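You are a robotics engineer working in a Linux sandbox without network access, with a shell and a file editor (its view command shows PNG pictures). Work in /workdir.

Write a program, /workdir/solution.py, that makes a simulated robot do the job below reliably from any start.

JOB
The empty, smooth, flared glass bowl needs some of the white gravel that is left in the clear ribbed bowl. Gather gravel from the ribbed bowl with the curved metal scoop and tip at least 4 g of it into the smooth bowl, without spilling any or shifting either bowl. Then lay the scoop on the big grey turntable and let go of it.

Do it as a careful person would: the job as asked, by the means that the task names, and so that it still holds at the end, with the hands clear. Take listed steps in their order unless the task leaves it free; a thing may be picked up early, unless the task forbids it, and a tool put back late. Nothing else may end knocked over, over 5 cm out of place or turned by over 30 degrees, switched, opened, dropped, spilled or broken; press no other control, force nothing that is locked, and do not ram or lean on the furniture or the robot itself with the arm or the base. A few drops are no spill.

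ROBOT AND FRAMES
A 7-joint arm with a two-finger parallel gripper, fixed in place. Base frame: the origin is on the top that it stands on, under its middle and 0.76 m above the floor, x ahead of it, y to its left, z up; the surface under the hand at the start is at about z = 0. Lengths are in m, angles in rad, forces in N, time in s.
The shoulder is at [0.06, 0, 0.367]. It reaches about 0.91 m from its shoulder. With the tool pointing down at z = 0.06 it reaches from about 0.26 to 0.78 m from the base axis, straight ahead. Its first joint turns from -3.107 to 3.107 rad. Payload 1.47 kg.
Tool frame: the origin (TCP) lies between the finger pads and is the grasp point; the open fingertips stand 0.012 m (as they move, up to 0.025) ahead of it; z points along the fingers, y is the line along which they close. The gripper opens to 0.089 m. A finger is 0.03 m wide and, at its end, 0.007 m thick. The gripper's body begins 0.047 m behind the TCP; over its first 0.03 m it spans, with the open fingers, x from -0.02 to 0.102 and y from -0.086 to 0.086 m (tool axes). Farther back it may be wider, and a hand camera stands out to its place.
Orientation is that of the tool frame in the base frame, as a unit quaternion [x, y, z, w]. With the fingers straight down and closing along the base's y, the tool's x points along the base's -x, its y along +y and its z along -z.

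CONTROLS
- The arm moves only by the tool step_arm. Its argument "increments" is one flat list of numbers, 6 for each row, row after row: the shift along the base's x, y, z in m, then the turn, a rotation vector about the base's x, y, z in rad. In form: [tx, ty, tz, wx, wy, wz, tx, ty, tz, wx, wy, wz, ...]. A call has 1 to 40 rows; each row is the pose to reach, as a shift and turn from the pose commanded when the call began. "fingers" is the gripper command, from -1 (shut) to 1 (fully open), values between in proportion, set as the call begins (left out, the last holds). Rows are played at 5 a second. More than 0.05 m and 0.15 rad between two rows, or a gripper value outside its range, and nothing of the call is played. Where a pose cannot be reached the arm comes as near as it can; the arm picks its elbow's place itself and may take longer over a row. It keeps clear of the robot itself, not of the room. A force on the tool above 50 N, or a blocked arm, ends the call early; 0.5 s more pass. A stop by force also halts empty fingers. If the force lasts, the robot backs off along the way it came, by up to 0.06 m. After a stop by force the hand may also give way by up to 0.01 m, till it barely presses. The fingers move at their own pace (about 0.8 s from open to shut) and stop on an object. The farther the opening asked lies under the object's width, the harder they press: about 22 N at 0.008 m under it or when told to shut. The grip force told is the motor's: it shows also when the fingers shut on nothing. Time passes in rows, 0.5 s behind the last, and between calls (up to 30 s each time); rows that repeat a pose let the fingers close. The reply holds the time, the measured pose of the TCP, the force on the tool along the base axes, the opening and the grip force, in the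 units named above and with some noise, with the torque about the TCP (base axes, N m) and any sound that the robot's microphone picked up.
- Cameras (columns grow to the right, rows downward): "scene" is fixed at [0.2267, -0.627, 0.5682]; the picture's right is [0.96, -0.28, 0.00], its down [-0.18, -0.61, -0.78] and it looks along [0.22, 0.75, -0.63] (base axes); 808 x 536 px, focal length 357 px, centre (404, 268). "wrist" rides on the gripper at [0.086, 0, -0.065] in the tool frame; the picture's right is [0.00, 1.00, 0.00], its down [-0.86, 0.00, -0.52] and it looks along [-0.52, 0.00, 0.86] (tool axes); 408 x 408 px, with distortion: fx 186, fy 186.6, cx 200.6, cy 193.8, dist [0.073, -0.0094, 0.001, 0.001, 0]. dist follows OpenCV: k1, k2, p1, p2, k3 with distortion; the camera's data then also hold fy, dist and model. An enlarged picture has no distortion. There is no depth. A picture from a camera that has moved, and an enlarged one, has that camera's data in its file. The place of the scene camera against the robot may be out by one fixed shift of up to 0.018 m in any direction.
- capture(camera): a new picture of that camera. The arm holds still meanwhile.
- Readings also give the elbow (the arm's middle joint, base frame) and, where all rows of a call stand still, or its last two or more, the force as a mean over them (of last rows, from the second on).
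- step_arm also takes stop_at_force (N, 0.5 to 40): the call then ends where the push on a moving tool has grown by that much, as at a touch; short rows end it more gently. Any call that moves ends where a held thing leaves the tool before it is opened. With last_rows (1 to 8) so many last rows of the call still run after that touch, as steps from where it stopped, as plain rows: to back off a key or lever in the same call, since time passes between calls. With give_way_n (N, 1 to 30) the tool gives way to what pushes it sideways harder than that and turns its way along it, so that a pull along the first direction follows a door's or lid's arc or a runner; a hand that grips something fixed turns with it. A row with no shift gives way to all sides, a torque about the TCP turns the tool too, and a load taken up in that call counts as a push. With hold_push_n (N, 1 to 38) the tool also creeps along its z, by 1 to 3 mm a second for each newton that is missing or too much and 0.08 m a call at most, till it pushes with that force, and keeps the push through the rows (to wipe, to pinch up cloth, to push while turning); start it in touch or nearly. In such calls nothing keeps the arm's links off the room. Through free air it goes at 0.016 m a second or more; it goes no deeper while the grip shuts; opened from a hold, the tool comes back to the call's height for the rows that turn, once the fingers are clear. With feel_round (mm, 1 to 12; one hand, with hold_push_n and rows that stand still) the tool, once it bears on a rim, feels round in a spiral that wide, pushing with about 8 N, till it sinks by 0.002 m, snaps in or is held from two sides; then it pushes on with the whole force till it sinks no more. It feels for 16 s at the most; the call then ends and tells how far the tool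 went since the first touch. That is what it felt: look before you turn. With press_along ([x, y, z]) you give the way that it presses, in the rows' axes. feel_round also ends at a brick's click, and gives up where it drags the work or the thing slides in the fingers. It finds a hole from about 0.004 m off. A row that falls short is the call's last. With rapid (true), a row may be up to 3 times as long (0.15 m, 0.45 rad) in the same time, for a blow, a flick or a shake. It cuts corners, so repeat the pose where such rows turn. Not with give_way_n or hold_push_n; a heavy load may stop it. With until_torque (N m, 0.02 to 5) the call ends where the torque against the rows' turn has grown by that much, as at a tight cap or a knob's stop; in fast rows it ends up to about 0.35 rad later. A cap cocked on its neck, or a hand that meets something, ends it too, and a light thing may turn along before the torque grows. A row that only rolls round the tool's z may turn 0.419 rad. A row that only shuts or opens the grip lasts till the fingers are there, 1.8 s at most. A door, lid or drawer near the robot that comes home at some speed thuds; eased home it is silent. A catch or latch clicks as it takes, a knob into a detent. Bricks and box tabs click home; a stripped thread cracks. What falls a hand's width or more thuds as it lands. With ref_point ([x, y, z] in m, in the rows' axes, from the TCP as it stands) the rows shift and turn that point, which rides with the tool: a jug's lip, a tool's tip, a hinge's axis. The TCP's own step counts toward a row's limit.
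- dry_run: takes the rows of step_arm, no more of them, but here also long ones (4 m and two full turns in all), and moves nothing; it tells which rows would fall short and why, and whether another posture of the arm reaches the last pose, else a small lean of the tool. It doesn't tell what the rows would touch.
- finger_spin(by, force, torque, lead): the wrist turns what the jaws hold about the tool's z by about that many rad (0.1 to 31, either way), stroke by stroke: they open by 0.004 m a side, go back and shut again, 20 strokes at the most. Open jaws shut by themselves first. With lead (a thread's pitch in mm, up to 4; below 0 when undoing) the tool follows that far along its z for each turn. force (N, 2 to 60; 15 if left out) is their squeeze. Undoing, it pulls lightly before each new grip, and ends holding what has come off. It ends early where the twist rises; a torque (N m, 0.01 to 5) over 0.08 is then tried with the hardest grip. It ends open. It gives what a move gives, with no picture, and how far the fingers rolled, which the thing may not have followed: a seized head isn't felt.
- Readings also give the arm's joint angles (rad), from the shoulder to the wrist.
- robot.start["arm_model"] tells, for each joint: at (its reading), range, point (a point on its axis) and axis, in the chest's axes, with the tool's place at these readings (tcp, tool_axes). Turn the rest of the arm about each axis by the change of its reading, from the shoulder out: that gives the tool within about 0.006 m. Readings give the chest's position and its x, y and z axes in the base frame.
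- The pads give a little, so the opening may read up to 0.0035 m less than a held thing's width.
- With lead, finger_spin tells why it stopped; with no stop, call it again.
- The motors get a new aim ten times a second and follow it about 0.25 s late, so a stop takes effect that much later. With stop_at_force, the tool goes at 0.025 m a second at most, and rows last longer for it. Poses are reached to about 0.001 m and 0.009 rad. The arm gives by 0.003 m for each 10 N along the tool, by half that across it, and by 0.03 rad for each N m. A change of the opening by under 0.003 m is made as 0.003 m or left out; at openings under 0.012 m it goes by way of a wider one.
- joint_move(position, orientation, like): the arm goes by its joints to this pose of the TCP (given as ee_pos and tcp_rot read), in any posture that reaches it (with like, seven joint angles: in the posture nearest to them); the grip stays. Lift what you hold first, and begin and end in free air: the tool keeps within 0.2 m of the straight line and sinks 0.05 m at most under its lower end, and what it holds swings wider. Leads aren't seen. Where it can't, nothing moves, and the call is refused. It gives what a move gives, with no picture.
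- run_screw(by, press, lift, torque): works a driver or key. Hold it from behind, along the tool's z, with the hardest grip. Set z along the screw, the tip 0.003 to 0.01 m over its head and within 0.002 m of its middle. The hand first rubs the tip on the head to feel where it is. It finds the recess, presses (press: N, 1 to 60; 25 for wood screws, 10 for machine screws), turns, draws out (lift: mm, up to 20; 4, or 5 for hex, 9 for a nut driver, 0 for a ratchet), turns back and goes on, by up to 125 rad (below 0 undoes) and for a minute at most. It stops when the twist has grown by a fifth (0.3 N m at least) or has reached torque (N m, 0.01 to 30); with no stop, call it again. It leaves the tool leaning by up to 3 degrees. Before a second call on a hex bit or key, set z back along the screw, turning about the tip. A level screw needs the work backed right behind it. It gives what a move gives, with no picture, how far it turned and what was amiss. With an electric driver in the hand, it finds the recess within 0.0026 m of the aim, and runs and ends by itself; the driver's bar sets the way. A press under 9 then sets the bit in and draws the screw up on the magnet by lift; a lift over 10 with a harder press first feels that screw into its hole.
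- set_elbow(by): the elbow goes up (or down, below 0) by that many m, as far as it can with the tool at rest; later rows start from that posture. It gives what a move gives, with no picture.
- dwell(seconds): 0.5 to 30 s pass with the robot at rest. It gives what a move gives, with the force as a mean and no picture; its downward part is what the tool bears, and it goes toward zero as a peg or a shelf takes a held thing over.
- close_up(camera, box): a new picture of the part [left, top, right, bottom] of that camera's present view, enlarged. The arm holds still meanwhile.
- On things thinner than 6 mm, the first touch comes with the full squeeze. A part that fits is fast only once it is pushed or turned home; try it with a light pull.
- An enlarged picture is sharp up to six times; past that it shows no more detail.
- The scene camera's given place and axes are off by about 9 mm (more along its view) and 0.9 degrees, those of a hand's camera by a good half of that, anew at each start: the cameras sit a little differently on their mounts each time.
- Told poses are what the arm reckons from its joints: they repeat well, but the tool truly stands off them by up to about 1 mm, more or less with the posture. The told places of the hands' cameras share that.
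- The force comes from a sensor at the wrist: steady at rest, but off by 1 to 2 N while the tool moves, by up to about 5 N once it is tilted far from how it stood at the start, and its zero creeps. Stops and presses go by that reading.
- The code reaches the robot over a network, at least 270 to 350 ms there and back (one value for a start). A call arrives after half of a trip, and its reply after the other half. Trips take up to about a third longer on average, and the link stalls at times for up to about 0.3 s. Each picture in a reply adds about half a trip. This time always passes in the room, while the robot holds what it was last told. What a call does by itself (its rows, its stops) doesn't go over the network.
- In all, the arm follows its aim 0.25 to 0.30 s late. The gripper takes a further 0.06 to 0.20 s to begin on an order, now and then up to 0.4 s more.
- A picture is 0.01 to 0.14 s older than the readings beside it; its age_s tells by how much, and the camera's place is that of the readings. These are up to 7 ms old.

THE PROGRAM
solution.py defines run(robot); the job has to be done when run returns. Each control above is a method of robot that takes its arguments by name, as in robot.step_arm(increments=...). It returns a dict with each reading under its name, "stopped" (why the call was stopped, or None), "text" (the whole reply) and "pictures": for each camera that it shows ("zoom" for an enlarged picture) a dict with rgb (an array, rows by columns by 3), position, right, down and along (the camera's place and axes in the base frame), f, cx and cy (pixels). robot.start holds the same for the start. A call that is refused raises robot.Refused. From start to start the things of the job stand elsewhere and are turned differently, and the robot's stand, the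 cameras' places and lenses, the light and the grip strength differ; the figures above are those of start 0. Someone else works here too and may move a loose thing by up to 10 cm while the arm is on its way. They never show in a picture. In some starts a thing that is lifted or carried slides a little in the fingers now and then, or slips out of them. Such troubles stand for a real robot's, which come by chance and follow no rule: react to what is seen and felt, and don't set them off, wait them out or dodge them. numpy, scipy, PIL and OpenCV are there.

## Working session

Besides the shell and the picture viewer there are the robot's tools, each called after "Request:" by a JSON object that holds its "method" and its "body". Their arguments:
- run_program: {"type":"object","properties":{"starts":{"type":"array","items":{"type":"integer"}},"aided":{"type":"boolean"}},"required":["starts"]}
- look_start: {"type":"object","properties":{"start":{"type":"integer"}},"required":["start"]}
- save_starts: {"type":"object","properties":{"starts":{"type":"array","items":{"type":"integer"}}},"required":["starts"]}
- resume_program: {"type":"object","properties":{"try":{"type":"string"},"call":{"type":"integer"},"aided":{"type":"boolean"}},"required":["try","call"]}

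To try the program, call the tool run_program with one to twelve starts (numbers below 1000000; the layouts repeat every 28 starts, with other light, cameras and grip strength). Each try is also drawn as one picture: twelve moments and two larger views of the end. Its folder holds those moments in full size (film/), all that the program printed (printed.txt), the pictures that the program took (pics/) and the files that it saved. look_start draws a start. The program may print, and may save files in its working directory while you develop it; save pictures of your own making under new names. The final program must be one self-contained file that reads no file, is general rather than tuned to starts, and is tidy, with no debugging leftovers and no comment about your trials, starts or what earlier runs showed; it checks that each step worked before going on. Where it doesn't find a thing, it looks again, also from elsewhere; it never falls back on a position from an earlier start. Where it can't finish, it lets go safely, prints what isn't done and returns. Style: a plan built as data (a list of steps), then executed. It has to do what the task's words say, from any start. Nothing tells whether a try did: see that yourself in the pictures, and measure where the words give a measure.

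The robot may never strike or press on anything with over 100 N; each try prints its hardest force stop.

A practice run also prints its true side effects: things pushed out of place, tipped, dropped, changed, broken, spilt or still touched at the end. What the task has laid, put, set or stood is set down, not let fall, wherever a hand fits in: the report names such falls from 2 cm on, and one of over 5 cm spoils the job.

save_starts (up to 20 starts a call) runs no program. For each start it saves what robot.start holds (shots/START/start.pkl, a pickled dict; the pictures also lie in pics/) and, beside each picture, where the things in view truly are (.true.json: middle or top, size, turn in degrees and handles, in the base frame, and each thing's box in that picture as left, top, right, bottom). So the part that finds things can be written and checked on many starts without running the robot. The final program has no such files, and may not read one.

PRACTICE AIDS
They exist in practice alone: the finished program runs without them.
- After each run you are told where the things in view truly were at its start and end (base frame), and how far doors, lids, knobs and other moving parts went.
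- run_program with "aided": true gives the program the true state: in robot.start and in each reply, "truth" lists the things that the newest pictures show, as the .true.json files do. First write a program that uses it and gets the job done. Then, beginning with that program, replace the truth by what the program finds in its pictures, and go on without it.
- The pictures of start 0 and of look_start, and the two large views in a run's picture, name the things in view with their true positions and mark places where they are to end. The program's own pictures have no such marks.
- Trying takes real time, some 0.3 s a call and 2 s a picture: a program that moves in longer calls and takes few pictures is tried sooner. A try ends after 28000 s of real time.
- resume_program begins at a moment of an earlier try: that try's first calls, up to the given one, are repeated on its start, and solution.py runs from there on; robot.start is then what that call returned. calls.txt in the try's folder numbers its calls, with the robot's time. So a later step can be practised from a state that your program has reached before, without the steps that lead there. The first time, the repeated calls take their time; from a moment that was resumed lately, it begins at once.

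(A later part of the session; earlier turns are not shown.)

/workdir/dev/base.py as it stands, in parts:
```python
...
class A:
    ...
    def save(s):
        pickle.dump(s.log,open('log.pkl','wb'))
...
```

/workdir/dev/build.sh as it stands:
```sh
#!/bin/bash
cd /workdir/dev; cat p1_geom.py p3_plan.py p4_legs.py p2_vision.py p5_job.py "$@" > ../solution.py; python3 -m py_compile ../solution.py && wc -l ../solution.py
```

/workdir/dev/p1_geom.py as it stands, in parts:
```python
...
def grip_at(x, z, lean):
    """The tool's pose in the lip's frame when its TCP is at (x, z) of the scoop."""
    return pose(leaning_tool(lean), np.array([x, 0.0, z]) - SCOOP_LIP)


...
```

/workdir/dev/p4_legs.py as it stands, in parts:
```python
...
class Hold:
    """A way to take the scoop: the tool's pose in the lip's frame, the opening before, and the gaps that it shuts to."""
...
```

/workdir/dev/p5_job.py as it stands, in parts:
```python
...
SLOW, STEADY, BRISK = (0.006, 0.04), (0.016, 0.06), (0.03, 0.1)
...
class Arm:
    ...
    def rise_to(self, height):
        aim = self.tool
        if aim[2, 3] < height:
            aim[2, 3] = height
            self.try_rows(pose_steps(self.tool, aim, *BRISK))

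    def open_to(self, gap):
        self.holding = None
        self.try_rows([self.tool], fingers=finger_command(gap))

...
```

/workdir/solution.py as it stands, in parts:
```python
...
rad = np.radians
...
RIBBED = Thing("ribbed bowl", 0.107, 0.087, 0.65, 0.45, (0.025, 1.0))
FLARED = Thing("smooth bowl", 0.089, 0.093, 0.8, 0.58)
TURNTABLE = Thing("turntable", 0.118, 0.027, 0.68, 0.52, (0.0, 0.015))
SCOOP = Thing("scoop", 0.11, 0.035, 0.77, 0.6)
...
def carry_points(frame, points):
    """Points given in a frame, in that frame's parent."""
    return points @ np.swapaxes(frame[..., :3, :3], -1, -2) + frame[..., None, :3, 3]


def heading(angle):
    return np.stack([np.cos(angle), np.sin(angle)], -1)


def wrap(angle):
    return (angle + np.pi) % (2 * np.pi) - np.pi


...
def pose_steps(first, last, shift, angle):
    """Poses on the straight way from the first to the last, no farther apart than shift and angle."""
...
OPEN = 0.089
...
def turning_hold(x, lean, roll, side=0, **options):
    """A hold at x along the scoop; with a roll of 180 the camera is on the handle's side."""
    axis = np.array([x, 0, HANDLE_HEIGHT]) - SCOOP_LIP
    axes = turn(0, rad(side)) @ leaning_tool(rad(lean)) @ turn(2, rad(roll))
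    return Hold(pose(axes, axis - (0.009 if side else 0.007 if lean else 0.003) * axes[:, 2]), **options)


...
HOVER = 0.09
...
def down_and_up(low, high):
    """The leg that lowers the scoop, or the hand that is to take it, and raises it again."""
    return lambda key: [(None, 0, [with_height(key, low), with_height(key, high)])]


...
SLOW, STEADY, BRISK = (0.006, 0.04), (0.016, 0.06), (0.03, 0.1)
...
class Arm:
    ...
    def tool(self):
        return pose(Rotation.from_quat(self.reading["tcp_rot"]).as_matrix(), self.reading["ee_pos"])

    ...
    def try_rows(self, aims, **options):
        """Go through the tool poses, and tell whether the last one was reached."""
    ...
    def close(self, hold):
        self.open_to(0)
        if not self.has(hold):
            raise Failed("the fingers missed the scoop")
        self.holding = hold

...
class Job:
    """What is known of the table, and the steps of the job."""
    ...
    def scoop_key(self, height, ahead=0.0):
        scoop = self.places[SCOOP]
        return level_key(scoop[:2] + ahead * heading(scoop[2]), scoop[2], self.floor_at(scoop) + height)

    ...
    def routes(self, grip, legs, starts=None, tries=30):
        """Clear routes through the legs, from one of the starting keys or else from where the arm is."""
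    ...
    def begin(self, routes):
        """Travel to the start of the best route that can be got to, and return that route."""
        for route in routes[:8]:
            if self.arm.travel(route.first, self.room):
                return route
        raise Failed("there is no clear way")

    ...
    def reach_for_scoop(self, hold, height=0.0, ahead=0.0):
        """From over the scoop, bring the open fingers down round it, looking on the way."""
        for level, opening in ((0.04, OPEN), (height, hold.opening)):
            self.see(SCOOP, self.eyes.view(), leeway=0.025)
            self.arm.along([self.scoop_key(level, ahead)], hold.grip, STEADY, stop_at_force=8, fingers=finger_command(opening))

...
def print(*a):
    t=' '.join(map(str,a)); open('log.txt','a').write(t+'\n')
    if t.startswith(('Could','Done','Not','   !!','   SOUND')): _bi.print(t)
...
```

```bash
cd /workdir; cp solution.py dev/solution_018.py; cat > dev/x_slide.py <<'E'


# ---- experiment
np.set_printoptions(precision=1,suppress=True,linewidth=200)
def _truth(r,name): return next((t for t in r['truth'] if t['name']==name),None)
def setup(robot):
    job=Job(robot); N={RIBBED:'ribbed bowl',FLARED:'flared bowl',TURNTABLE:'turntable',SCOOP:'metal scoop'}
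    for th,n in N.items():
        t=_truth(robot.start,n)
        if th is SCOOP:
            az=wrap(rad(t['yaw'])+np.pi); job.places[th]=np.r_[np.array(t['handles'][0][:2])+0.0655*heading(az),az]
        else: job.places[th]=np.array(t.get('centre',t.get('top'))[:2])
    job.sought=set(); return job
def report(job,tag=''):
    r=job.arm.robot.capture(camera='wrist'); t=_truth(r,'metal scoop'); T=job.arm.tool; I=np.linalg.inv(T)
    if t is None: print(tag,'unseen'); return
    h=carry_points(I,np.array([t['handles'][0][:3]]))[0]; c=carry_points(I,np.array([t['centre']]))[0]
    print(tag,'t',job.arm.reading['time_s'],'gap',job.arm.reading['finger_gap'],'F',job.arm.reading['finger_force'],'h',h*1e3,'c',c*1e3,'ang %.1f'%np.degrees(np.arctan2(c[0]-h[0],c[2]-h[2])),'tilt',t['tilt'],job.arm.reading['stopped'])
def take(job,hold):
    job.begin(job.routes(hold.grip,[down_and_up(0,0.12)],[job.scoop_key(HOVER)],tries=100))
    job.reach_for_scoop(hold); job.arm.close(hold); job.arm.holding=None; report(job,'closed')
def wander(job,n=14):
    arm=job.arm; T=arm.tool.copy(); T[2,3]+=0.1
    arm.try_rows(pose_steps(arm.tool,T,*BRISK)); report(job,'lifted')
    for i in range(n):
        U=T.copy(); U[:3,3]+=[0,0.1*(i%2==0),0.05*(i%2==0)]
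        arm.try_rows(pose_steps(arm.tool,U,*STEADY)); report(job,str(i))
        if arm.reading['finger_gap']<0.005: break
def run(robot):
    job=setup(robot)
    take(job,turning_hold(0.0,30,0,opening=OPEN,gaps=(0.06,0.082))); wander(job,20)
E
dev/build.sh x_slide.py
```

```text
1325 ../solution.py
```

Request:
{"method": "run_program", "body": {"starts": [52], "aided": true}}

```text
start 52: the program ran to its end; ended at 72 s after 50 calls; force stops 0; side effects: scoop is still touched; picture: runs/019_start52/film.png
truly, at the start (base frame, m): metal scoop middle [0.265, 0.281, 0.021], turned 21.0 degrees; ribbed bowl middle [0.806, 0.399, 0.044], turned -135.0 degrees; flared bowl middle [0.631, 0.235, 0.047], turned -62.0 degrees; turntable top [0.414, 0.021, 0.027], turned -135.0 degrees; turntable plate middle [0.414, 0.021, 0.022], turned to 0.0 degrees (shut 0.0, open 360.0); round wooden plaque middle [0.212, -0.071, 0.006], turned -115.0 degrees; outlet switch middle [0.256, -0.2, 0.039], turned to 14.0 degrees (shut -14.0, open 14.0); loaded glue stick middle [0.683, -0.069, 0.092], slid to 0.03 (shut 0.0, open 0.1); sanding block middle [0.113, -0.163, 0.015], turned -60.0 degrees; glue gun plug middle [0.311, -0.254, 0.041], turned -135.0 degrees; glue gun middle [0.683, -0.042, 0.031], turned -90.0 degrees; glue gun trigger middle [0.683, -0.045, 0.038], turned to -0.0 degrees (shut 0.0, open 18.0); wire stand middle [0.683, -0.016, 0.015], turned to -0.0 degrees (shut 0.0, open 60.0)
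truly, at the end (base frame, m): metal scoop middle [0.263, 0.283, 0.125], turned 20.0 degrees; ribbed bowl middle [0.806, 0.399, 0.044], turned -135.0 degrees; flared bowl middle [0.631, 0.235, 0.047], turned -62.0 degrees; turntable top [0.414, 0.021, 0.027], turned -135.0 degrees; turntable plate middle [0.414, 0.021, 0.022], turned to 0.0 degrees (shut 0.0, open 360.0); round wooden plaque middle [0.212, -0.071, 0.006], turned -115.0 degrees
truly, parts that move: turntable plate turns from 0 (shut) to 360 (open) degrees: 0 at the start, 0 to 0 on the way, 0 at the end; outlet switch turns from -14 (shut) to 14 (open) degrees: 14 at the start, 14 to 14 on the way, 14 at the end; loaded glue stick slides from 0 (shut) to 100 (open) mm: 30 at the start, 30 to 30 on the way, 30 at the end; glue gun trigger turns from 0 (shut) to 18 (open) degrees: -0 at the start, -0 to -0 on the way, -0 at the end; wire stand turns from 0 (shut) to 60 (open) degrees: -0 at the start, -0 to -0 on the way, -0 at the end
closed t 13.1 gap 0.0728 F 21.7 h [-57.7   1.3 -26.1] c [-3.   0.6 10.2] ang 56.5 tilt 0 None
lifted t 15.3 gap 0.0728 F 21.7 h [-59.3   1.9 -25.7] c [-4.2  0.3 10.7] ang 56.5 tilt 0 None
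0 t 18.1 gap 0.0728 F 22.0 h [-58.    1.5 -25.4] c [-3.2  0.8 11. ] ang 56.4 tilt 0 None
1 t 21.1 gap 0.0728 F 21.9 h [-58.6   0.7 -26.2] c [-3.9  0.  10.1] ang 56.5 tilt 0 None
2 t 23.8 gap 0.0728 F 21.7 h [-57.2   1.1 -26. ] c [-3.3  0.1  9.9] ang 56.4 tilt 0 None
3 t 26.6 gap 0.0728 F 21.3 h [-57.7   1.3 -26.3] c [-3.   0.6 10. ] ang 56.4 tilt 0 None
4 t 29.3 gap 0.0715 F 18.9 h [-58.    1.5 -27.6] c [-2.9  1.   8. ] ang 57.1 tilt 6 None
5 t 32.2 gap 0.0715 F 19.5 h [-57.8   1.9 -27.4] c [-2.4  1.3  7.9] ang 57.4 tilt 5 None
6 t 35.0 gap 0.0715 F 18.9 h [-56.9   2.1 -26.9] c [-1.6  1.   8.5] ang 57.4 tilt 5 None
7 t 37.6 gap 0.0707 F 17.8 h [-57.8   0.4 -25.9] c [-1.4  1.1  8.8] ang 58.5 tilt 9 None
8 t 40.3 gap 0.0704 F 21.4 h [-57.6   1.5 -25.7] c [-0.9  2.2  8.5] ang 58.9 tilt 9 None
9 t 43.0 gap 0.0704 F 21.4 h [-57.3   1.3 -26.1] c [-1.4  1.6  7.4] ang 59.1 tilt 9 None
10 t 45.9 gap 0.0704 F 21.2 h [-57.1   1.  -25.9] c [-2.   2.2  8.3] ang 58.2 tilt 9 None
11 t 48.9 gap 0.0696 F 19.3 h [-56.6   1.4 -26.7] c [-1.   2.5  6.7] ang 59.1 tilt 12 None
12 t 51.9 gap 0.0696 F 19.8 h [-57.4   1.6 -26.9] c [-1.5  2.   6.6] ang 59.1 tilt 12 None
13 t 54.8 gap 0.0696 F 19.3 h [-57.2   1.3 -27. ] c [-0.5  1.9  7. ] ang 59.1 tilt 12 None
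14 t 57.5 gap 0.0696 F 19.4 h [-56.7   0.8 -26.6] c [-1.   2.   6.7] ang 59.1 tilt 12 None
15 t 60.2 gap 0.0696 F 19.3 h [-57.2   1.1 -27. ] c [-0.4  1.7  6.8] ang 59.2 tilt 12 None
16 t 62.9 gap 0.0696 F 19.4 h [-57.4   0.8 -26.3] c [-0.9  2.3  7.3] ang 59.2 tilt 12 None
17 t 65.7 gap 0.0696 F 19.1 h [-57.3   1.3 -27.3] c [-0.6  1.7  6.8] ang 59.0 tilt 12 None
18 t 68.4 gap 0.0696 F 18.7 h [-56.8   0.7 -26. ] c [-0.9  1.8  6.8] ang 59.6 tilt 12 None
19 t 71.2 gap 0.0696 F 19.3 h [-57.1   1.  -27. ] c [-0.6  2.4  6.7] ang 59.2 tilt 12 None
```

```bash
cd /workdir; cat dev/t_legs.py dev/fake.py dev/data.py; head -30 dev/e4.py dev/e6.py dev/e8.py | cut -c1-200; ls shots | wc -l
```

```text
import sys,time; sys.path.insert(0,'dev'); import fake
exec(''.join(open(f'dev/{n}.py').read() for n in ('p1_geom','p3_plan','p4_legs')))
def thing(rep,name):
    for t in rep['truth']:
        if t['name']==name: return t
for s in map(int,sys.argv[1:]):
    st=fake.start(s); K=Kinematics(st); q0=np.array(st['joint angles'])
    pl={RIBBED:np.array(thing(st,'ribbed bowl')['centre'][:2]),FLARED:np.array(thing(st,'flared bowl')['centre'][:2]),TURNTABLE:np.array(thing(st,'turntable')['top'][:2])}
    room=Room(pl,st['pictures']['scene']['position']); sc=thing(st,'metal scoop')
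    t=time.time(); out=[]
    R=routes_from(K,room,WORKING_GRIP,[level_key(np.array(sc['centre'][:2]),rad(sc['yaw'])+np.pi,HOVER)],q0,100)
    R=extend_routes(K,room,WORKING_GRIP,R,down_and_up(0,CARRY_HEIGHT)); out.append('grasp %d %s'%(len(R),R and round(R[0].ease,2)))
    R=routes_from(K,room,HELD,[carry_key(pl[RIBBED],a) for a in AZIMUTHS],q0)
    for leg in (stroke_through(pl[RIBBED]),go_over(pl[FLARED],np.arange(-120,121,20)),tip_into(pl[FLARED])):
        R=extend_routes(K,room,HELD,R,leg); out.append('%d %s'%(len(R),R and round(max(r.ease for r in R),2)))
    if R: r=R[0]; out.append('ease %.2f dig az %d tilt %s pour az %d %s'%(r.ease,np.degrees(r.legs[0][0,3]),np.degrees(r.legs[0][2,4:]).round(),np.degrees(r.legs[2][0,3]),np.degrees(r.legs[2][-1,3:]).round()))
    R=routes_from(K,room,HELD,[level_key(pl[TURNTABLE],a,0.14) for a in AZIMUTHS],q0)
    R=extend_routes(K,room,HELD,R,down_and_up(0.025,0.14)); out.append('lay %d %s'%(len(R),R and round(R[0].ease,2)))
    print(s,' | '.join(out),'%.1fs'%(time.time()-t),flush=True)
import pickle,json,sys
def start(s):
    d=pickle.load(open(f'shots/{s}/start.pkl','rb')); t={}
    for c in ('wrist','scene'):
        for x in json.load(open(f'shots/{s}/pics/000_{c}.true.json'))['things']: t[x['name']]=x
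    d['truth']=list(t.values()); return d
import pickle,glob,os,numpy as np
from PIL import Image,ImageDraw
def recs(pat,tag=''):
    for f in sorted(glob.glob(f'runs/{pat}/*_{tag}*.pkl')):
        d=pickle.load(open(f,'rb')); d['file']=f; d['pic']=d['pictures'].get('zoom') or d['pictures'].get('wrist'); yield d
def sheet(ims,out,cols,w):
    M=Image.new('RGB',(cols*w,w*((len(ims)+cols-1)//cols)))
    for k,(a,t) in enumerate(ims):
        i=Image.fromarray(np.ascontiguousarray(a)).convert('RGB'); i=i.resize((w,int(w*i.height/i.width)),Image.LANCZOS); ImageDraw.Draw(i).text((3,3),t,fill='red'); M.paste(i,(k%cols*w,k//cols*w))
    M.save(out)
==> dev/e4.py <==
def run(robot):
    a=A(robot); K=Kin(robot.start)
    def scoop(): return thing(robot.capture(camera='wrist'),'metal scoop')
    sc=thing(robot.start,'metal scoop')
    first=True
    for lean,x,z in [(0,-0.088,0.028),(20,-0.088,0.03),(35,-0.085,0.031),(35,-0.092,0.031),(35,-0.078,0.031),(50,-0.08,0.031),(0,-0.036,0.028),(20,-0.043,0.03),(35,-0.046,0.031)]:
        az=np.radians(sc['yaw'])+np.pi; h=np.array([np.cos(az),np.sin(az),0])
        R=toolR(az,np.radians(lean)); g=np.array(sc['centre'])+x*h; g[2]=z
        if first:
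            a.last=robot.joint_move(position=list(g+[0,0,.1]),orientation=list(Rot.from_matrix(R).as_quat()),like=[0,0.5,0,2,0,1,0.6]); first=False
            sc=scoop(); az=np.radians(sc['yaw'])+np.pi; h=np.array([np.cos(az),np.sin(az),0])
            R=toolR(az,np.radians(lean)); g=np.array(sc['centre'])+x*h; g[2]=z
        a.go([(g+[0,0,.06],R)],fingers=0.1)
        a.go([(g,R)],v=0.015); r=a.go([(g,R)],fingers=-1); t0=thing(r,'metal scoop')
        r=a.go([(g+[0,0,.07],R)],v=0.015); t1=thing(r,'metal scoop')
        R2=toolR(az,np.radians(lean-12)); L=0.105-x; zc=z+L*np.sin(np.radians(12))
        r=a.go([(g+[0,0,zc-z+0.01],R2)],v=0.015); r=robot.dwell(seconds=1); f0=np.array(r['mean force']); 
        print(lean,x,z,'gap',r['finger_gap'],r['finger_force'],'tilt',[t and t['tilt'] for t in (t0,t1,thing(r,'metal scoop'))])
        out=[]
        for d in (0.002,0.005,0.008,0.012,0.016,0.022):
            a.go([(g+[0,0,zc-z-d],R2)],v=0.003); r=robot.dwell(seconds=1)
            out.append((d,round(r['mean force'][2]-f0[2],2),thing(r,'metal scoop')['tilt']))
        print('    ',[(d,float(f),t) for d,f,t in out])
        r=a.go([(g+[0,0,zc-z+0.01],R2)],v=0.01); print('    after',thing(r,'metal scoop')['tilt'])
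        a.go([(g+[0,0,0.002],toolR(az,np.radians(lean-6)))],v=0.01); a.go([(a.p,a.R)],fingers=0.1); a.go([(g+[0,0,.08],R)])
        sc=scoop(); print('   ',sc['centre'],sc['yaw'],sc['tilt'])

==> dev/e6.py <==
def Rz(a): return Rot.from_rotvec([0,0,a]).as_matrix()
def Ry(a): return Rot.from_rotvec([0,a,0]).as_matrix()
TIP=np.array([0.1095,0,0.0])
def run(robot):
    a=A(robot); K=Kin(robot.start)
    cam=robot.start['pictures']['scene']
    def px(p):
        d=np.array(p)-cam['position']; return np.array([d@cam['right'],d@cam['down']])/(d@cam['along'])*cam['f']+[cam['cx'],cam['cy']]
    def zoom(p,h):
        u=px(p); return robot.close_up(camera='scene',box=[int(max(0,u[0]-h)),int(max(0,u[1]-h*.66)),int(min(808,u[0]+h)),int(min(536,u[1]+h*.66))])
    def scoop(): return thing(robot.capture(camera='wrist'),'metal scoop')
    def rel(r):
        t=thing(r,'metal scoop')
        if not t: return None
        return t['tilt'],((np.array(t['handles'][0])-a.p)@a.R*1000).round(0).tolist(),((np.array(t['centre'])-a.p)@a.R*1000).round(0).tolist(),r['finger_gap']
    def seed(poses):
        best=None; rng=np.random.default_rng(0)
        for _ in range(40):
            p=poses[0][0]; q=np.array([np.arctan2(p[1],p[0]-.06)+rng.normal()*.5,0.2,rng.normal()*.5,2,rng.uniform(-2.5,2.5),rng.uniform(-1,1.5),rng.uniform(-2.5,2.5)])
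            m=9; q0=None
            for p,R in poses:
                q,e=K.ik(p,R,q); q0=q if q0 is None else q0
                P=K.fk(q)[2]
                m=min(m,(q-K.lim[:,0]).min(),(K.lim[:,1]-q).min(),(P[3,2]-.45)*4,(P[4,2]-.07)*12,1-e*300)
            if best is None or m>best[0]: best=(m,q0)
        print('seed',best); return [float(x) for x in best[1]]
    def jm(poses):
        p,R=poses[0]; a.last=robot.joint_move(position=[float(x) for x in p],orientation=[float(x) for x in Rot.from_matrix(R).as_quat()],like=seed(poses))
    sc=thing(robot.start,'metal scoop'); rb=thing(robot.start,'ribbed bowl'); fb=thing(robot.start,'flared bowl')
    lean,gx,gz,op=GRIP; lean=np.radians(lean); G=np.array([gx,0,gz]); GR=toolR(0,lean)

==> dev/e8.py <==
DIGS=[ # side angle, keys (r,z,tilt)
 (0,[(-0.03,0.07,70),(-0.03,0.03,70),(0.03,0.025,60),(0.055,0.035,35),(0.068,0.055,16)]),
 (0,[(-0.02,0.07,45),(0.01,0.025,45),(0.055,0.028,40),(0.068,0.045,25),(0.07,0.06,14)]),
 (-50,[(-0.04,0.075,65),(-0.04,0.04,65),(0.02,0.035,60),(0.04,0.04,45),(0.05,0.065,22)]),
 (0,[(-0.04,0.07,55),(-0.035,0.032,55),(0.03,0.028,50),(0.06,0.038,35),(0.068,0.055,16)]),
]
def run(robot):
    d=D(robot); K=Kinematics(robot.start)
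    sc=thing(robot.start,'metal scoop')
    pl={RIBBED:np.array(thing(robot.start,'ribbed bowl')['centre'][:2]),FLARED:np.array(thing(robot.start,'flared bowl')['centre'][:2]),TURNTABLE:np.array(thing(robot.start,'turntable')['top'][:2])}
    room=Room(pl,d.cam['position']); room.row=(room.row[0]+0.1*room.row[2],)+room.row[1:]
    grip=grip_at(-0.052,0.029,rad(58)); held=grip_at(-0.052,0.031,rad(61))
    def rest(sc,z): az=rad(sc['yaw'])+np.pi; return np.r_[np.array(sc['centre'][:2])+0.1095*heading(az),z,wrap(az),0,0]
    def at(c,az,side,r,z,t): 
        return np.r_[c+r*heading(az+rad(side))+0.04*abs(np.sin(rad(side)))*heading(az),z,az,rad(t)*heading(rad(side))]
    def digs(key):
        out=[]
        for az in key[3]+rad(np.arange(-180,181,15)):
            c=pl[RIBBED]; line=[np.r_[key[:2],0.17,key[3:]],at(c,az,0,0,0.17,0)]
            for side,ks in DIGS[:1]:
                line+=[at(c,az,side,*k) for k in ks]+[at(c,az,0,0.07,0.11,0),at(c,az,0,0,0.14,0),at(c,az,0,0,0.10,60),at(c,az,0,-0.02,0.10,130),at(c,az,0,0,0.12,60)]
            out.append((az,0,line))
        return out
    k0=rest(sc,0); q,_,e=K.postures((key_pose(k0)@grip)[None],room,120); print(len(q))
    routes=extend_routes(K,room,held,[Route(a,a,k0,b) for a,b in zip(q,e)],digs)
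    print([(round(r.ease,2),round(np.degrees(r.choices[0]))) for r in routes])
    R=routes[0]; az=R.choices[0]; c=pl[RIBBED]
    d.jm(key_pose(rest(sc,0.1))@grip,R.first)
    d.play(key_steps([rest(sc,.1),rest(sc,.03)],grip,.02,.1),fingers=0.2); sc=thing(robot.capture(camera='wrist'),'metal scoop')
    d.play(key_steps([rest(sc,.03),rest(sc,.03),rest(sc,0)],grip,.01,.1)); d.play([key_pose(rest(sc,0))@grip],fingers=-1); print(d.rel())
26
```

```bash
cd /workdir; ls runs/019_start52/pics | head; python3 -c "
from PIL import Image
import glob
f=sorted(glob.glob('runs/019_start52/pics/*wrist*.png'))
ims=[Image.open(x).resize((612,612)) for x in (f[2],f[4],f[-1])]
W=Image.new('RGB',(1836,612))
for i,m in enumerate(ims): W.paste(m,(612*i,0))
W.save('/tmp/a.png')"
```

```text
000_scene.json
000_scene.png
000_wrist.json
000_wrist.png
003_wrist.json
003_wrist.png
006_wrist.json
006_wrist.png
010_wrist.json
010_wrist.png
```

View /tmp/a.png

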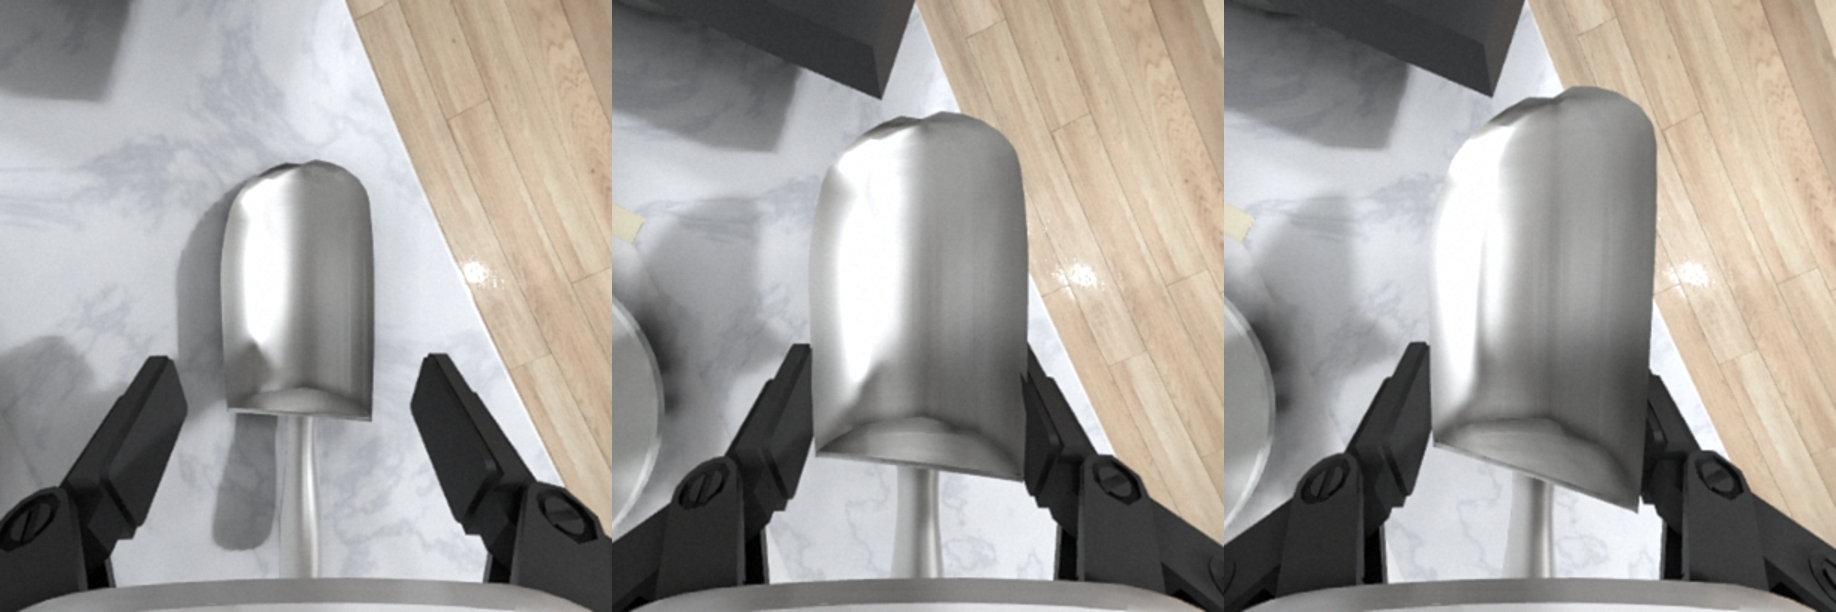

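```bash
cd /workdir; python3 - <<'E'
s=open('dev/x_slide.py').read()
s=s[:s.index('def run(robot):')]+'''def put(job):
    arm=job.arm; T=arm.tool.copy(); T[2,3]=0.02
    arm.try_rows(pose_steps(arm.tool,T,*SLOW),stop_at_force=3); arm.open_to(OPEN); arm.rise_to(0.2)
    t=_truth(arm.robot.capture(camera='wrist'),'metal scoop'); print('lies',t)
    az=wrap(rad(t['yaw'])+np.pi); job.places[SCOOP]=np.r_[np.array(t['handles'][0][:2])+0.0655*heading(az),az]
def run(robot):
    job=setup(robot)
    for name,h in [('neck35',Hold(grip_at(-0.047,0.0275,rad(35)),gaps=(0.008,0.03))),('bulge35',Hold(grip_at(-0.085,0.029,rad(35)))),('deep60',Hold(grip_at(-0.055,0.0255,rad(60))))]:
        print(name); take(job,h); wander(job,14); put(job)
'''
s=s.replace("    print(tag,'t'","    key=(job.arm.reading['finger_gap'],t['tilt'])\n    if key==getattr(job,'key',None): return\n    job.key=key\n    print(tag,'t'")
open('dev/x_slide.py','w').write(s)
E
dev/build.sh x_slide.py
```

```text
1334 ../solution.py
```

Request:
{"method": "run_program", "body": {"starts": [52], "aided": true}}

```text
start 52: the program crashed; ended at 11 s after 6 calls; force stops 0; side effects: scoop is still touched; picture: runs/020_start52/film.png
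truly, at the start (base frame, m): metal scoop middle [0.265, 0.281, 0.021], turned 21.0 degrees; ribbed bowl middle [0.806, 0.399, 0.044], turned -135.0 degrees; flared bowl middle [0.631, 0.235, 0.047], turned -62.0 degrees; turntable top [0.414, 0.021, 0.027], turned -135.0 degrees; turntable plate middle [0.414, 0.021, 0.022], turned to 0.0 degrees (shut 0.0, open 360.0); round wooden plaque middle [0.212, -0.071, 0.006], turned -115.0 degrees; outlet switch middle [0.256, -0.2, 0.039], turned to 14.0 degrees (shut -14.0, open 14.0); loaded glue stick middle [0.683, -0.069, 0.092], slid to 0.03 (shut 0.0, open 0.1); sanding block middle [0.113, -0.163, 0.015], turned -60.0 degrees; glue gun plug middle [0.311, -0.254, 0.041], turned -135.0 degrees; glue gun middle [0.683, -0.042, 0.031], turned -90.0 degrees; glue gun trigger middle [0.683, -0.045, 0.038], turned to -0.0 degrees (shut 0.0, open 18.0); wire stand middle [0.683, -0.016, 0.015], turned to -0.0 degrees (shut 0.0, open 60.0)
truly, at the end (base frame, m): metal scoop middle [0.263, 0.283, 0.021], turned 21.0 degrees; ribbed bowl middle [0.806, 0.399, 0.044], turned -135.0 degrees; flared bowl middle [0.631, 0.235, 0.047], turned -62.0 degrees; turntable top [0.414, 0.021, 0.027], turned -135.0 degrees; turntable plate middle [0.414, 0.021, 0.022], turned to 0.0 degrees (shut 0.0, open 360.0); round wooden plaque middle [0.212, -0.071, 0.006], turned -115.0 degrees
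truly, parts that move: turntable plate turns from 0 (shut) to 360 (open) degrees: 0 at the start, 0 to 0 on the way, 0 at the end; outlet switch turns from -14 (shut) to 14 (open) degrees: 14 at the start, 14 to 14 on the way, 14 at the end; loaded glue stick slides from 0 (shut) to 100 (open) mm: 30 at the start, 30 to 30 on the way, 30 at the end; glue gun trigger turns from 0 (shut) to 18 (open) degrees: -0 at the start, -0 to -0 on the way, -0 at the end; wire stand turns from 0 (shut) to 60 (open) degrees: -0 at the start, -0 to -0 on the way, -0 at the end
neck35
Traceback (most recent call last):
  File "solution.py", line 1334, in run
    print(name); take(job,h); wander(job,14); put(job)
                 ~~~~^^^^^^^
  File "solution.py", line 1318, in take
    job.reach_for_scoop(hold); job.arm.close(hold); job.arm.holding=None; report(job,'closed')
    ~~~~~~~~~~~~~~~~~~~^^^^^^
  File "solution.py", line 1101, in reach_for_scoop
    self.arm.along([self.scoop_key(level, ahead)], hold.grip, STEADY, stop_at_force=8, fingers=finger_command(opening))
    ~~~~~~~~~~~~~~^^^^^^^^^^^^^^^^^^^^^^^^^^^^^^^^^^^^^^^^^^^^^^^^^^^^^^^^^^^^^^^^^^^^^^^^^^^^^^^^^^^^^^^^^^^^^^^^^^^^^
  File "solution.py", line 917, in along
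    raise Failed(f"the arm stopped short ({self.reading['stopped'] or 'out of reach'})")
<run_path>.Failed: the arm stopped short (stopped in row 3: the force on the tool changed by as much as was asked; the commanded pose now lies on the row's line, as far along as the tool got)
```

```bash
cd /workdir; sed -i 's/grip_at(-0.047,0.0275,rad(35))/grip_at(-0.052,0.028,rad(35))/' dev/x_slide.py; sed -i 's/    job.reach_for_scoop(hold); job.arm.close/    job.see(SCOOP,job.eyes.view()); job.arm.try_keys([job.scoop_key(0.04),job.scoop_key(0)],hold.grip,STEADY,fingers=finger_command(hold.opening)); job.arm.close/' dev/x_slide.py; dev/build.sh x_slide.py
```

```text
1334 ../solution.py
```

Request:
{"method": "run_program", "body": {"starts": [52], "aided": true}}

```text
start 52: the program ran to its end; ended at 74 s after 40 calls; force stops 0; side effects: none; picture: runs/021_start52/film.png
truly, at the start (base frame, m): metal scoop middle [0.265, 0.281, 0.021], turned 21.0 degrees; ribbed bowl middle [0.806, 0.399, 0.044], turned -135.0 degrees; flared bowl middle [0.631, 0.235, 0.047], turned -62.0 degrees; turntable top [0.414, 0.021, 0.027], turned -135.0 degrees; turntable plate middle [0.414, 0.021, 0.022], turned to 0.0 degrees (shut 0.0, open 360.0); round wooden plaque middle [0.212, -0.071, 0.006], turned -115.0 degrees; outlet switch middle [0.256, -0.2, 0.039], turned to 14.0 degrees (shut -14.0, open 14.0); loaded glue stick middle [0.683, -0.069, 0.092], slid to 0.03 (shut 0.0, open 0.1); sanding block middle [0.113, -0.163, 0.015], turned -60.0 degrees; glue gun plug middle [0.311, -0.254, 0.041], turned -135.0 degrees; glue gun middle [0.683, -0.042, 0.031], turned -90.0 degrees; glue gun trigger middle [0.683, -0.045, 0.038], turned to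 -0.0 degrees (shut 0.0, open 18.0); wire stand middle [0.683, -0.016, 0.015], turned to -0.0 degrees (shut 0.0, open 60.0)
truly, at the end (base frame, m): metal scoop middle [0.297, 0.275, 0.021], turned 22.0 degrees; ribbed bowl middle [0.806, 0.399, 0.044], turned -135.0 degrees; flared bowl middle [0.631, 0.235, 0.047], turned -62.0 degrees; turntable top [0.414, 0.021, 0.027], turned -135.0 degrees; turntable plate middle [0.414, 0.021, 0.022], turned to 0.0 degrees (shut 0.0, open 360.0)
truly, parts that move: turntable plate turns from 0 (shut) to 360 (open) degrees: 0 at the start, 0 to 0 on the way, 0 at the end; outlet switch turns from -14 (shut) to 14 (open) degrees: 14 at the start, 14 to 14 on the way, 14 at the end; loaded glue stick slides from 0 (shut) to 100 (open) mm: 30 at the start, 30 to 30 on the way, 30 at the end; glue gun trigger turns from 0 (shut) to 18 (open) degrees: -0 at the start, -0 to -0 on the way, -0 at the end; wire stand turns from 0 (shut) to 60 (open) degrees: -0 at the start, -0 to -0 on the way, -0 at the end
neck35
closed t 8.8 gap 0.0195 F 21.7 h [-14.8  -0.3  -5.3] c [36.3 -2.1 35. ] ang 51.7 tilt 0 None
lifted t 10.9 gap 0.0 F 11.5 h [-85.8 -12.   67.3] c [-34.3 -12.3 108. ] ang 51.6 tilt 4 stopped in row 4: the held thing left the tool; the commanded pose is now the measured one
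0 t 13.8 gap 0.0 F 11.2 h [ -82.9 -103.6  129.5] c [ -31.9 -103.1  170.2] ang 51.4 tilt 0 None
lies {'name': 'metal scoop', 'centre': [0.282, 0.278, 0.021], 'size': [0.219, 0.075, 0.041], 'yaw': 20.0, 'tilt': 0, 'foot_top_z': [0.0, 0.041], 'handles': [[0.343, 0.301, 0.025]]}
bulge35
closed t 34.0 gap 0.0221 F 22.2 h [11.2 -0.9 13.1] c [62.4 -1.5 54.2] ang 51.2 tilt 1 None
lifted t 36.1 gap 0.0 F 15.7 h [-56.2   5.2  89.1] c [ -4.6   2.4 129.2] ang 52.1 tilt 24 stopped in row 4: the held thing left the tool; the commanded pose is now the measured one
0 t 39.0 gap 0.0 F 15.7 h [-55.2 -89.  150.5] c [ -3.9 -92.7 191.8] ang 51.2 tilt 21 None
lies {'name': 'metal scoop', 'centre': [0.292, 0.281, 0.021], 'size': [0.219, 0.075, 0.041], 'yaw': 21.0, 'tilt': 21, 'foot_top_z': [-0.012, 0.054], 'handles': [[0.352, 0.308, 0.025]]}
deep60
closed t 57.9 gap 0.0208 F 21.6 h [-8.5 -0.4 -9.2] c [23.2 -2.2 47.9] ang 29.1 tilt 25 None
lifted t 60.0 gap 0.0 F 17.3 h [-94.7  -8.   35.2] c [-65.6  -9.8  93.8] ang 26.3 tilt 1 stopped in row 4: the held thing left the tool; the commanded pose is now the measured one
0 t 62.8 gap 0.0 F 16.8 h [-120.4 -101.9   93.9] c [ -91.3 -103.9  152.6] ang 26.3 tilt 0 None
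lies {'name': 'metal scoop', 'centre': [0.297, 0.275, 0.021], 'size': [0.219, 0.075, 0.041], 'yaw': 22.0, 'tilt': 0, 'foot_top_z': [0.0, 0.041], 'handles': [[0.357, 0.301, 0.025]]}
```

```bash
cd /workdir; python3 - <<'E'
s=open('dev/x_slide.py').read()
s=s[:s.index('def run(robot):')]+'''def run(robot):
    job=setup(robot)
    for lean in (30,55,45,55):
        h=Hold(grip_at(-0.003,0.026,rad(lean)),opening=OPEN,gaps=(0.05,0.085))
        print(lean)
        try: take(job,h)
        except Failed as e: print(e); continue
        wander(job,16); print('weight',robot.dwell(seconds=1)['contact_force']); put(job)
'''
open('dev/x_slide.py','w').write(s)
E
dev/build.sh x_slide.py
```

```text
1338 ../solution.py
```

Request:
{"method": "run_program", "body": {"starts": [52,49], "aided": true}}

```text
start 52: the program ran to its end; ended at 266 s after 177 calls; force stops 0; side effects: none; picture: runs/022_start52/film.png
truly, at the start (base frame, m): metal scoop middle [0.265, 0.281, 0.021], turned 21.0 degrees; ribbed bowl middle [0.806, 0.399, 0.044], turned -135.0 degrees; flared bowl middle [0.631, 0.235, 0.047], turned -62.0 degrees; turntable top [0.414, 0.021, 0.027], turned -135.0 degrees; turntable plate middle [0.414, 0.021, 0.022], turned to 0.0 degrees (shut 0.0, open 360.0); round wooden plaque middle [0.212, -0.071, 0.006], turned -115.0 degrees; outlet switch middle [0.256, -0.2, 0.039], turned to 14.0 degrees (shut -14.0, open 14.0); loaded glue stick middle [0.683, -0.069, 0.092], slid to 0.03 (shut 0.0, open 0.1); sanding block middle [0.113, -0.163, 0.015], turned -60.0 degrees; glue gun plug middle [0.311, -0.254, 0.041], turned -135.0 degrees; glue gun middle [0.683, -0.042, 0.031], turned -90.0 degrees; glue gun trigger middle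 [0.683, -0.045, 0.038], turned to -0.0 degrees (shut 0.0, open 18.0); wire stand middle [0.683, -0.016, 0.015], turned to -0.0 degrees (shut 0.0, open 60.0)
truly, at the end (base frame, m): metal scoop middle [0.25, 0.308, 0.021], turned 11.0 degrees; ribbed bowl middle [0.806, 0.399, 0.044], turned -135.0 degrees; flared bowl middle [0.631, 0.235, 0.047], turned -62.0 degrees; turntable top [0.414, 0.021, 0.027], turned -135.0 degrees; turntable plate middle [0.414, 0.021, 0.022], turned to 0.0 degrees (shut 0.0, open 360.0); round wooden plaque middle [0.212, -0.071, 0.006], turned -115.0 degrees
truly, parts that move: turntable plate turns from 0 (shut) to 360 (open) degrees: 0 at the start, 0 to 0 on the way, 0 at the end; outlet switch turns from -14 (shut) to 14 (open) degrees: 14 at the start, 14 to 14 on the way, 14 at the end; loaded glue stick slides from 0 (shut) to 100 (open) mm: 30 at the start, 30 to 30 on the way, 30 at the end; glue gun trigger turns from 0 (shut) to 18 (open) degrees: -0 at the start, -0 to -0 on the way, -0 at the end; wire stand turns from 0 (shut) to 60 (open) degrees: -0 at the start, -0 to -0 on the way, -0 at the end
.4  -0.9 -51.3] c [-4.  -0.2  0.3] ang 38.1 tilt 7 None
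2 t 84.7 gap 0.0715 F 21.6 h [-44.5  -0.8 -50.7] c [-3.9  0.9  0.4] ang 38.5 tilt 8 None
7 t 98.2 gap 0.0715 F 21.6 h [-43.9  -0.4 -51. ] c [-4.4  1.1  0.9] ang 37.3 tilt 7 None
8 t 101.1 gap 0.0715 F 21.6 h [-44.4   0.  -51.4] c [-4.3  1.3  0.4] ang 37.7 tilt 8 None
10 t 106.8 gap 0.0715 F 21.6 h [-44.5  -0.3 -50.8] c [-3.7  1.4  1.3] ang 38.0 tilt 7 None
11 t 109.7 gap 0.0715 F 21.6 h [-43.4  -0.7 -50.8] c [-3.4  0.3  1.1] ang 37.6 tilt 8 None
13 t 115.5 gap 0.0715 F 21.8 h [-44.3  -1.  -50.1] c [-4.  -0.5  1.6] ang 37.9 tilt 7 None
weight [0.5, -0.2, -0.9]
lies {'name': 'metal scoop', 'centre': [0.258, 0.292, 0.021], 'size': [0.219, 0.075, 0.041], 'yaw': 17.0, 'tilt': 0, 'foot_top_z': [0.0, 0.041], 'handles': [[0.321, 0.312, 0.025]]}
45
closed t 139.5 gap 0.0728 F 21.6 h [-47.2   0.8 -44.5] c [-3.  -0.   4.9] ang 41.8 tilt 1 None
2 t 150.1 gap 0.0723 F 21.2 h [-45.9  -0.  -44.8] c [-2.  -0.3  4.3] ang 41.8 tilt 1 None
5 t 158.5 gap 0.0715 F 18.7 h [-45.8   0.4 -43.8] c [-0.7  1.1  3.8] ang 43.5 tilt 5 None
10 t 172.7 gap 0.0715 F 19.3 h [-45.9   0.7 -44.4] c [-1.1  0.5  3.9] ang 42.8 tilt 4 None
11 t 175.7 gap 0.0707 F 17.6 h [-45.5   0.2 -45. ] c [-0.5  1.4  2.7] ang 43.4 tilt 7 None
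weight [0.7, -0.2, -0.8]
lies {'name': 'metal scoop', 'centre': [0.256, 0.295, 0.021], 'size': [0.219, 0.075, 0.041], 'yaw': 15.0, 'tilt': 0, 'foot_top_z': [0.0, 0.041], 'handles': [[0.318, 0.313, 0.025]]}
55
closed t 205.9 gap 0.0715 F 21.9 h [-44.5   0.  -50.6] c [-4.4  0.3  0.9] ang 38.0 tilt 7 None
0 t 210.7 gap 0.0707 F 20.1 h [-44.4  -0.3 -50.9] c [-3.9  1.4  1.3] ang 37.9 tilt 10 None
1 t 213.7 gap 0.0707 F 19.6 h [-44.5   0.3 -50. ] c [-3.   1.9  1.3] ang 38.9 tilt 9 None
2 t 216.3 gap 0.0707 F 20.1 h [-44.5  -0.7 -50.4] c [-3.8  0.9  1.6] ang 38.1 tilt 10 None
5 t 224.8 gap 0.0707 F 20.0 h [-44.1  -0.3 -50.1] c [-3.1  1.2  1.7] ang 38.3 tilt 9 None
6 t 227.8 gap 0.0707 F 20.2 h [-44.3   0.  -51.2] c [-4.   1.5  1.1] ang 37.6 tilt 10 None
8 t 233.1 gap 0.0696 F 18.2 h [-43.2   0.1 -50.7] c [-3.1  1.2  0.6] ang 37.9 tilt 13 None
14 t 251.2 gap 0.0669 F 21.1 h [-44.3   0.5 -48.9] c [-2.8  2.4  2.6] ang 38.8 tilt 20 None
15 t 254.1 gap 0.0656 F 18.1 h [-44.    1.9 -49.9] c [-2.5  3.6  1.5] ang 38.9 tilt 24 None
weight [0.5, -0.4, -1.0]
lies {'name': 'metal scoop', 'centre': [0.25, 0.308, 0.021], 'size': [0.219, 0.075, 0.041], 'yaw': 11.0, 'tilt': 0, 'foot_top_z': [0.0, 0.041], 'handles': [[0.314, 0.321, 0.025]]}

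start 49: the program ran to its end; ended at 73 s after 46 calls; force stops 0; side effects: none; picture: runs/022_start49/film.png
truly, at the start (base frame, m): metal scoop middle [0.293, 0.248, 0.021], turned -173.0 degrees; ribbed bowl middle [0.781, 0.422, 0.044], turned -136.0 degrees; flared bowl middle [0.579, 0.229, 0.047], turned -126.0 degrees; turntable top [0.414, 0.021, 0.027], turned -135.0 degrees; turntable plate middle [0.414, 0.021, 0.022], turned to 0.0 degrees (shut 0.0, open 360.0); glue gun middle [0.683, -0.042, 0.031], turned -90.0 degrees; glue gun trigger middle [0.683, -0.045, 0.038], turned to -0.0 degrees (shut 0.0, open 18.0); wire stand middle [0.683, -0.016, 0.015], turned to -0.0 degrees (shut 0.0, open 60.0); sheet of paper middle [0.706, 0.015, 0.003], its own corners [[0.766, 0.127, 0.016], [0.629, 0.118, 0.001], [0.642, -0.097, 0.001], [0.779, -0.089, 0.018]], 100% lying open; round wooden plaque middle [0.212, -0.071, 0.006], turned -115.0 degrees; outlet switch middle [0.256, -0.2, 0.039], turned to 14.0 degrees (shut -14.0, open 14.0)
truly, at the end (base frame, m): metal scoop middle [0.297, 0.238, 0.021], turned -175.0 degrees; ribbed bowl middle [0.781, 0.422, 0.044], turned -136.0 degrees; flared bowl middle [0.579, 0.229, 0.047], turned -126.0 degrees; turntable top [0.414, 0.021, 0.027], turned -135.0 degrees; turntable plate middle [0.414, 0.021, 0.022], turned to 0.0 degrees (shut 0.0, open 360.0); round wooden plaque middle [0.212, -0.071, 0.006], turned -115.0 degrees
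truly, parts that move: turntable plate turns from 0 (shut) to 360 (open) degrees: 0 at the start, 0 to 0 on the way, 0 at the end; glue gun trigger turns from 0 (shut) to 18 (open) degrees: -0 at the start, -0 to -0 on the way, -0 at the end; wire stand turns from 0 (shut) to 60 (open) degrees: -0 at the start, -0 to -0 on the way, -0 at the end; outlet switch turns from -14 (shut) to 14 (open) degrees: 14 at the start, 14 to 14 on the way, 14 at the end
30
closed t 11.6 gap 0.0728 F 27.6 h [-55.9   0.4 -31.1] c [-1.1 -0.3  5.2] ang 56.6 tilt 0 None
4 t 28.3 gap 0.0721 F 25.6 h [-55.1   1.8 -31.8] c [-0.2  1.   4.3] ang 56.7 tilt 2 None
5 t 31.2 gap 0.0712 F 23.5 h [-54.6   1.5 -31.5] c [0.3 0.8 4.8] ang 56.6 tilt 5 None
9 t 43.2 gap 0.0712 F 24.0 h [-54.8   1.7 -31.6] c [0.2 1.3 4.4] ang 56.8 tilt 6 None
10 t 46.1 gap 0.0712 F 24.3 h [-54.5   1.6 -31.4] c [-0.4  0.5  4.2] ang 56.6 tilt 5 None
11 t 48.9 gap 0.0692 F 25.3 h [-54.7   0.3 -30.5] c [0.3 2.  5. ] ang 57.2 tilt 13 None
weight [-0.3, 0.1, -1.1]
lies {'name': 'metal scoop', 'centre': [0.297, 0.238, 0.021], 'size': [0.219, 0.075, 0.041], 'yaw': -175.0, 'tilt': 0, 'foot_top_z': [0.0, 0.041], 'handles': [[0.232, 0.23, 0.025]]}
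55
there is no clear way
45
there is no clear way
55
there is no clear way
```

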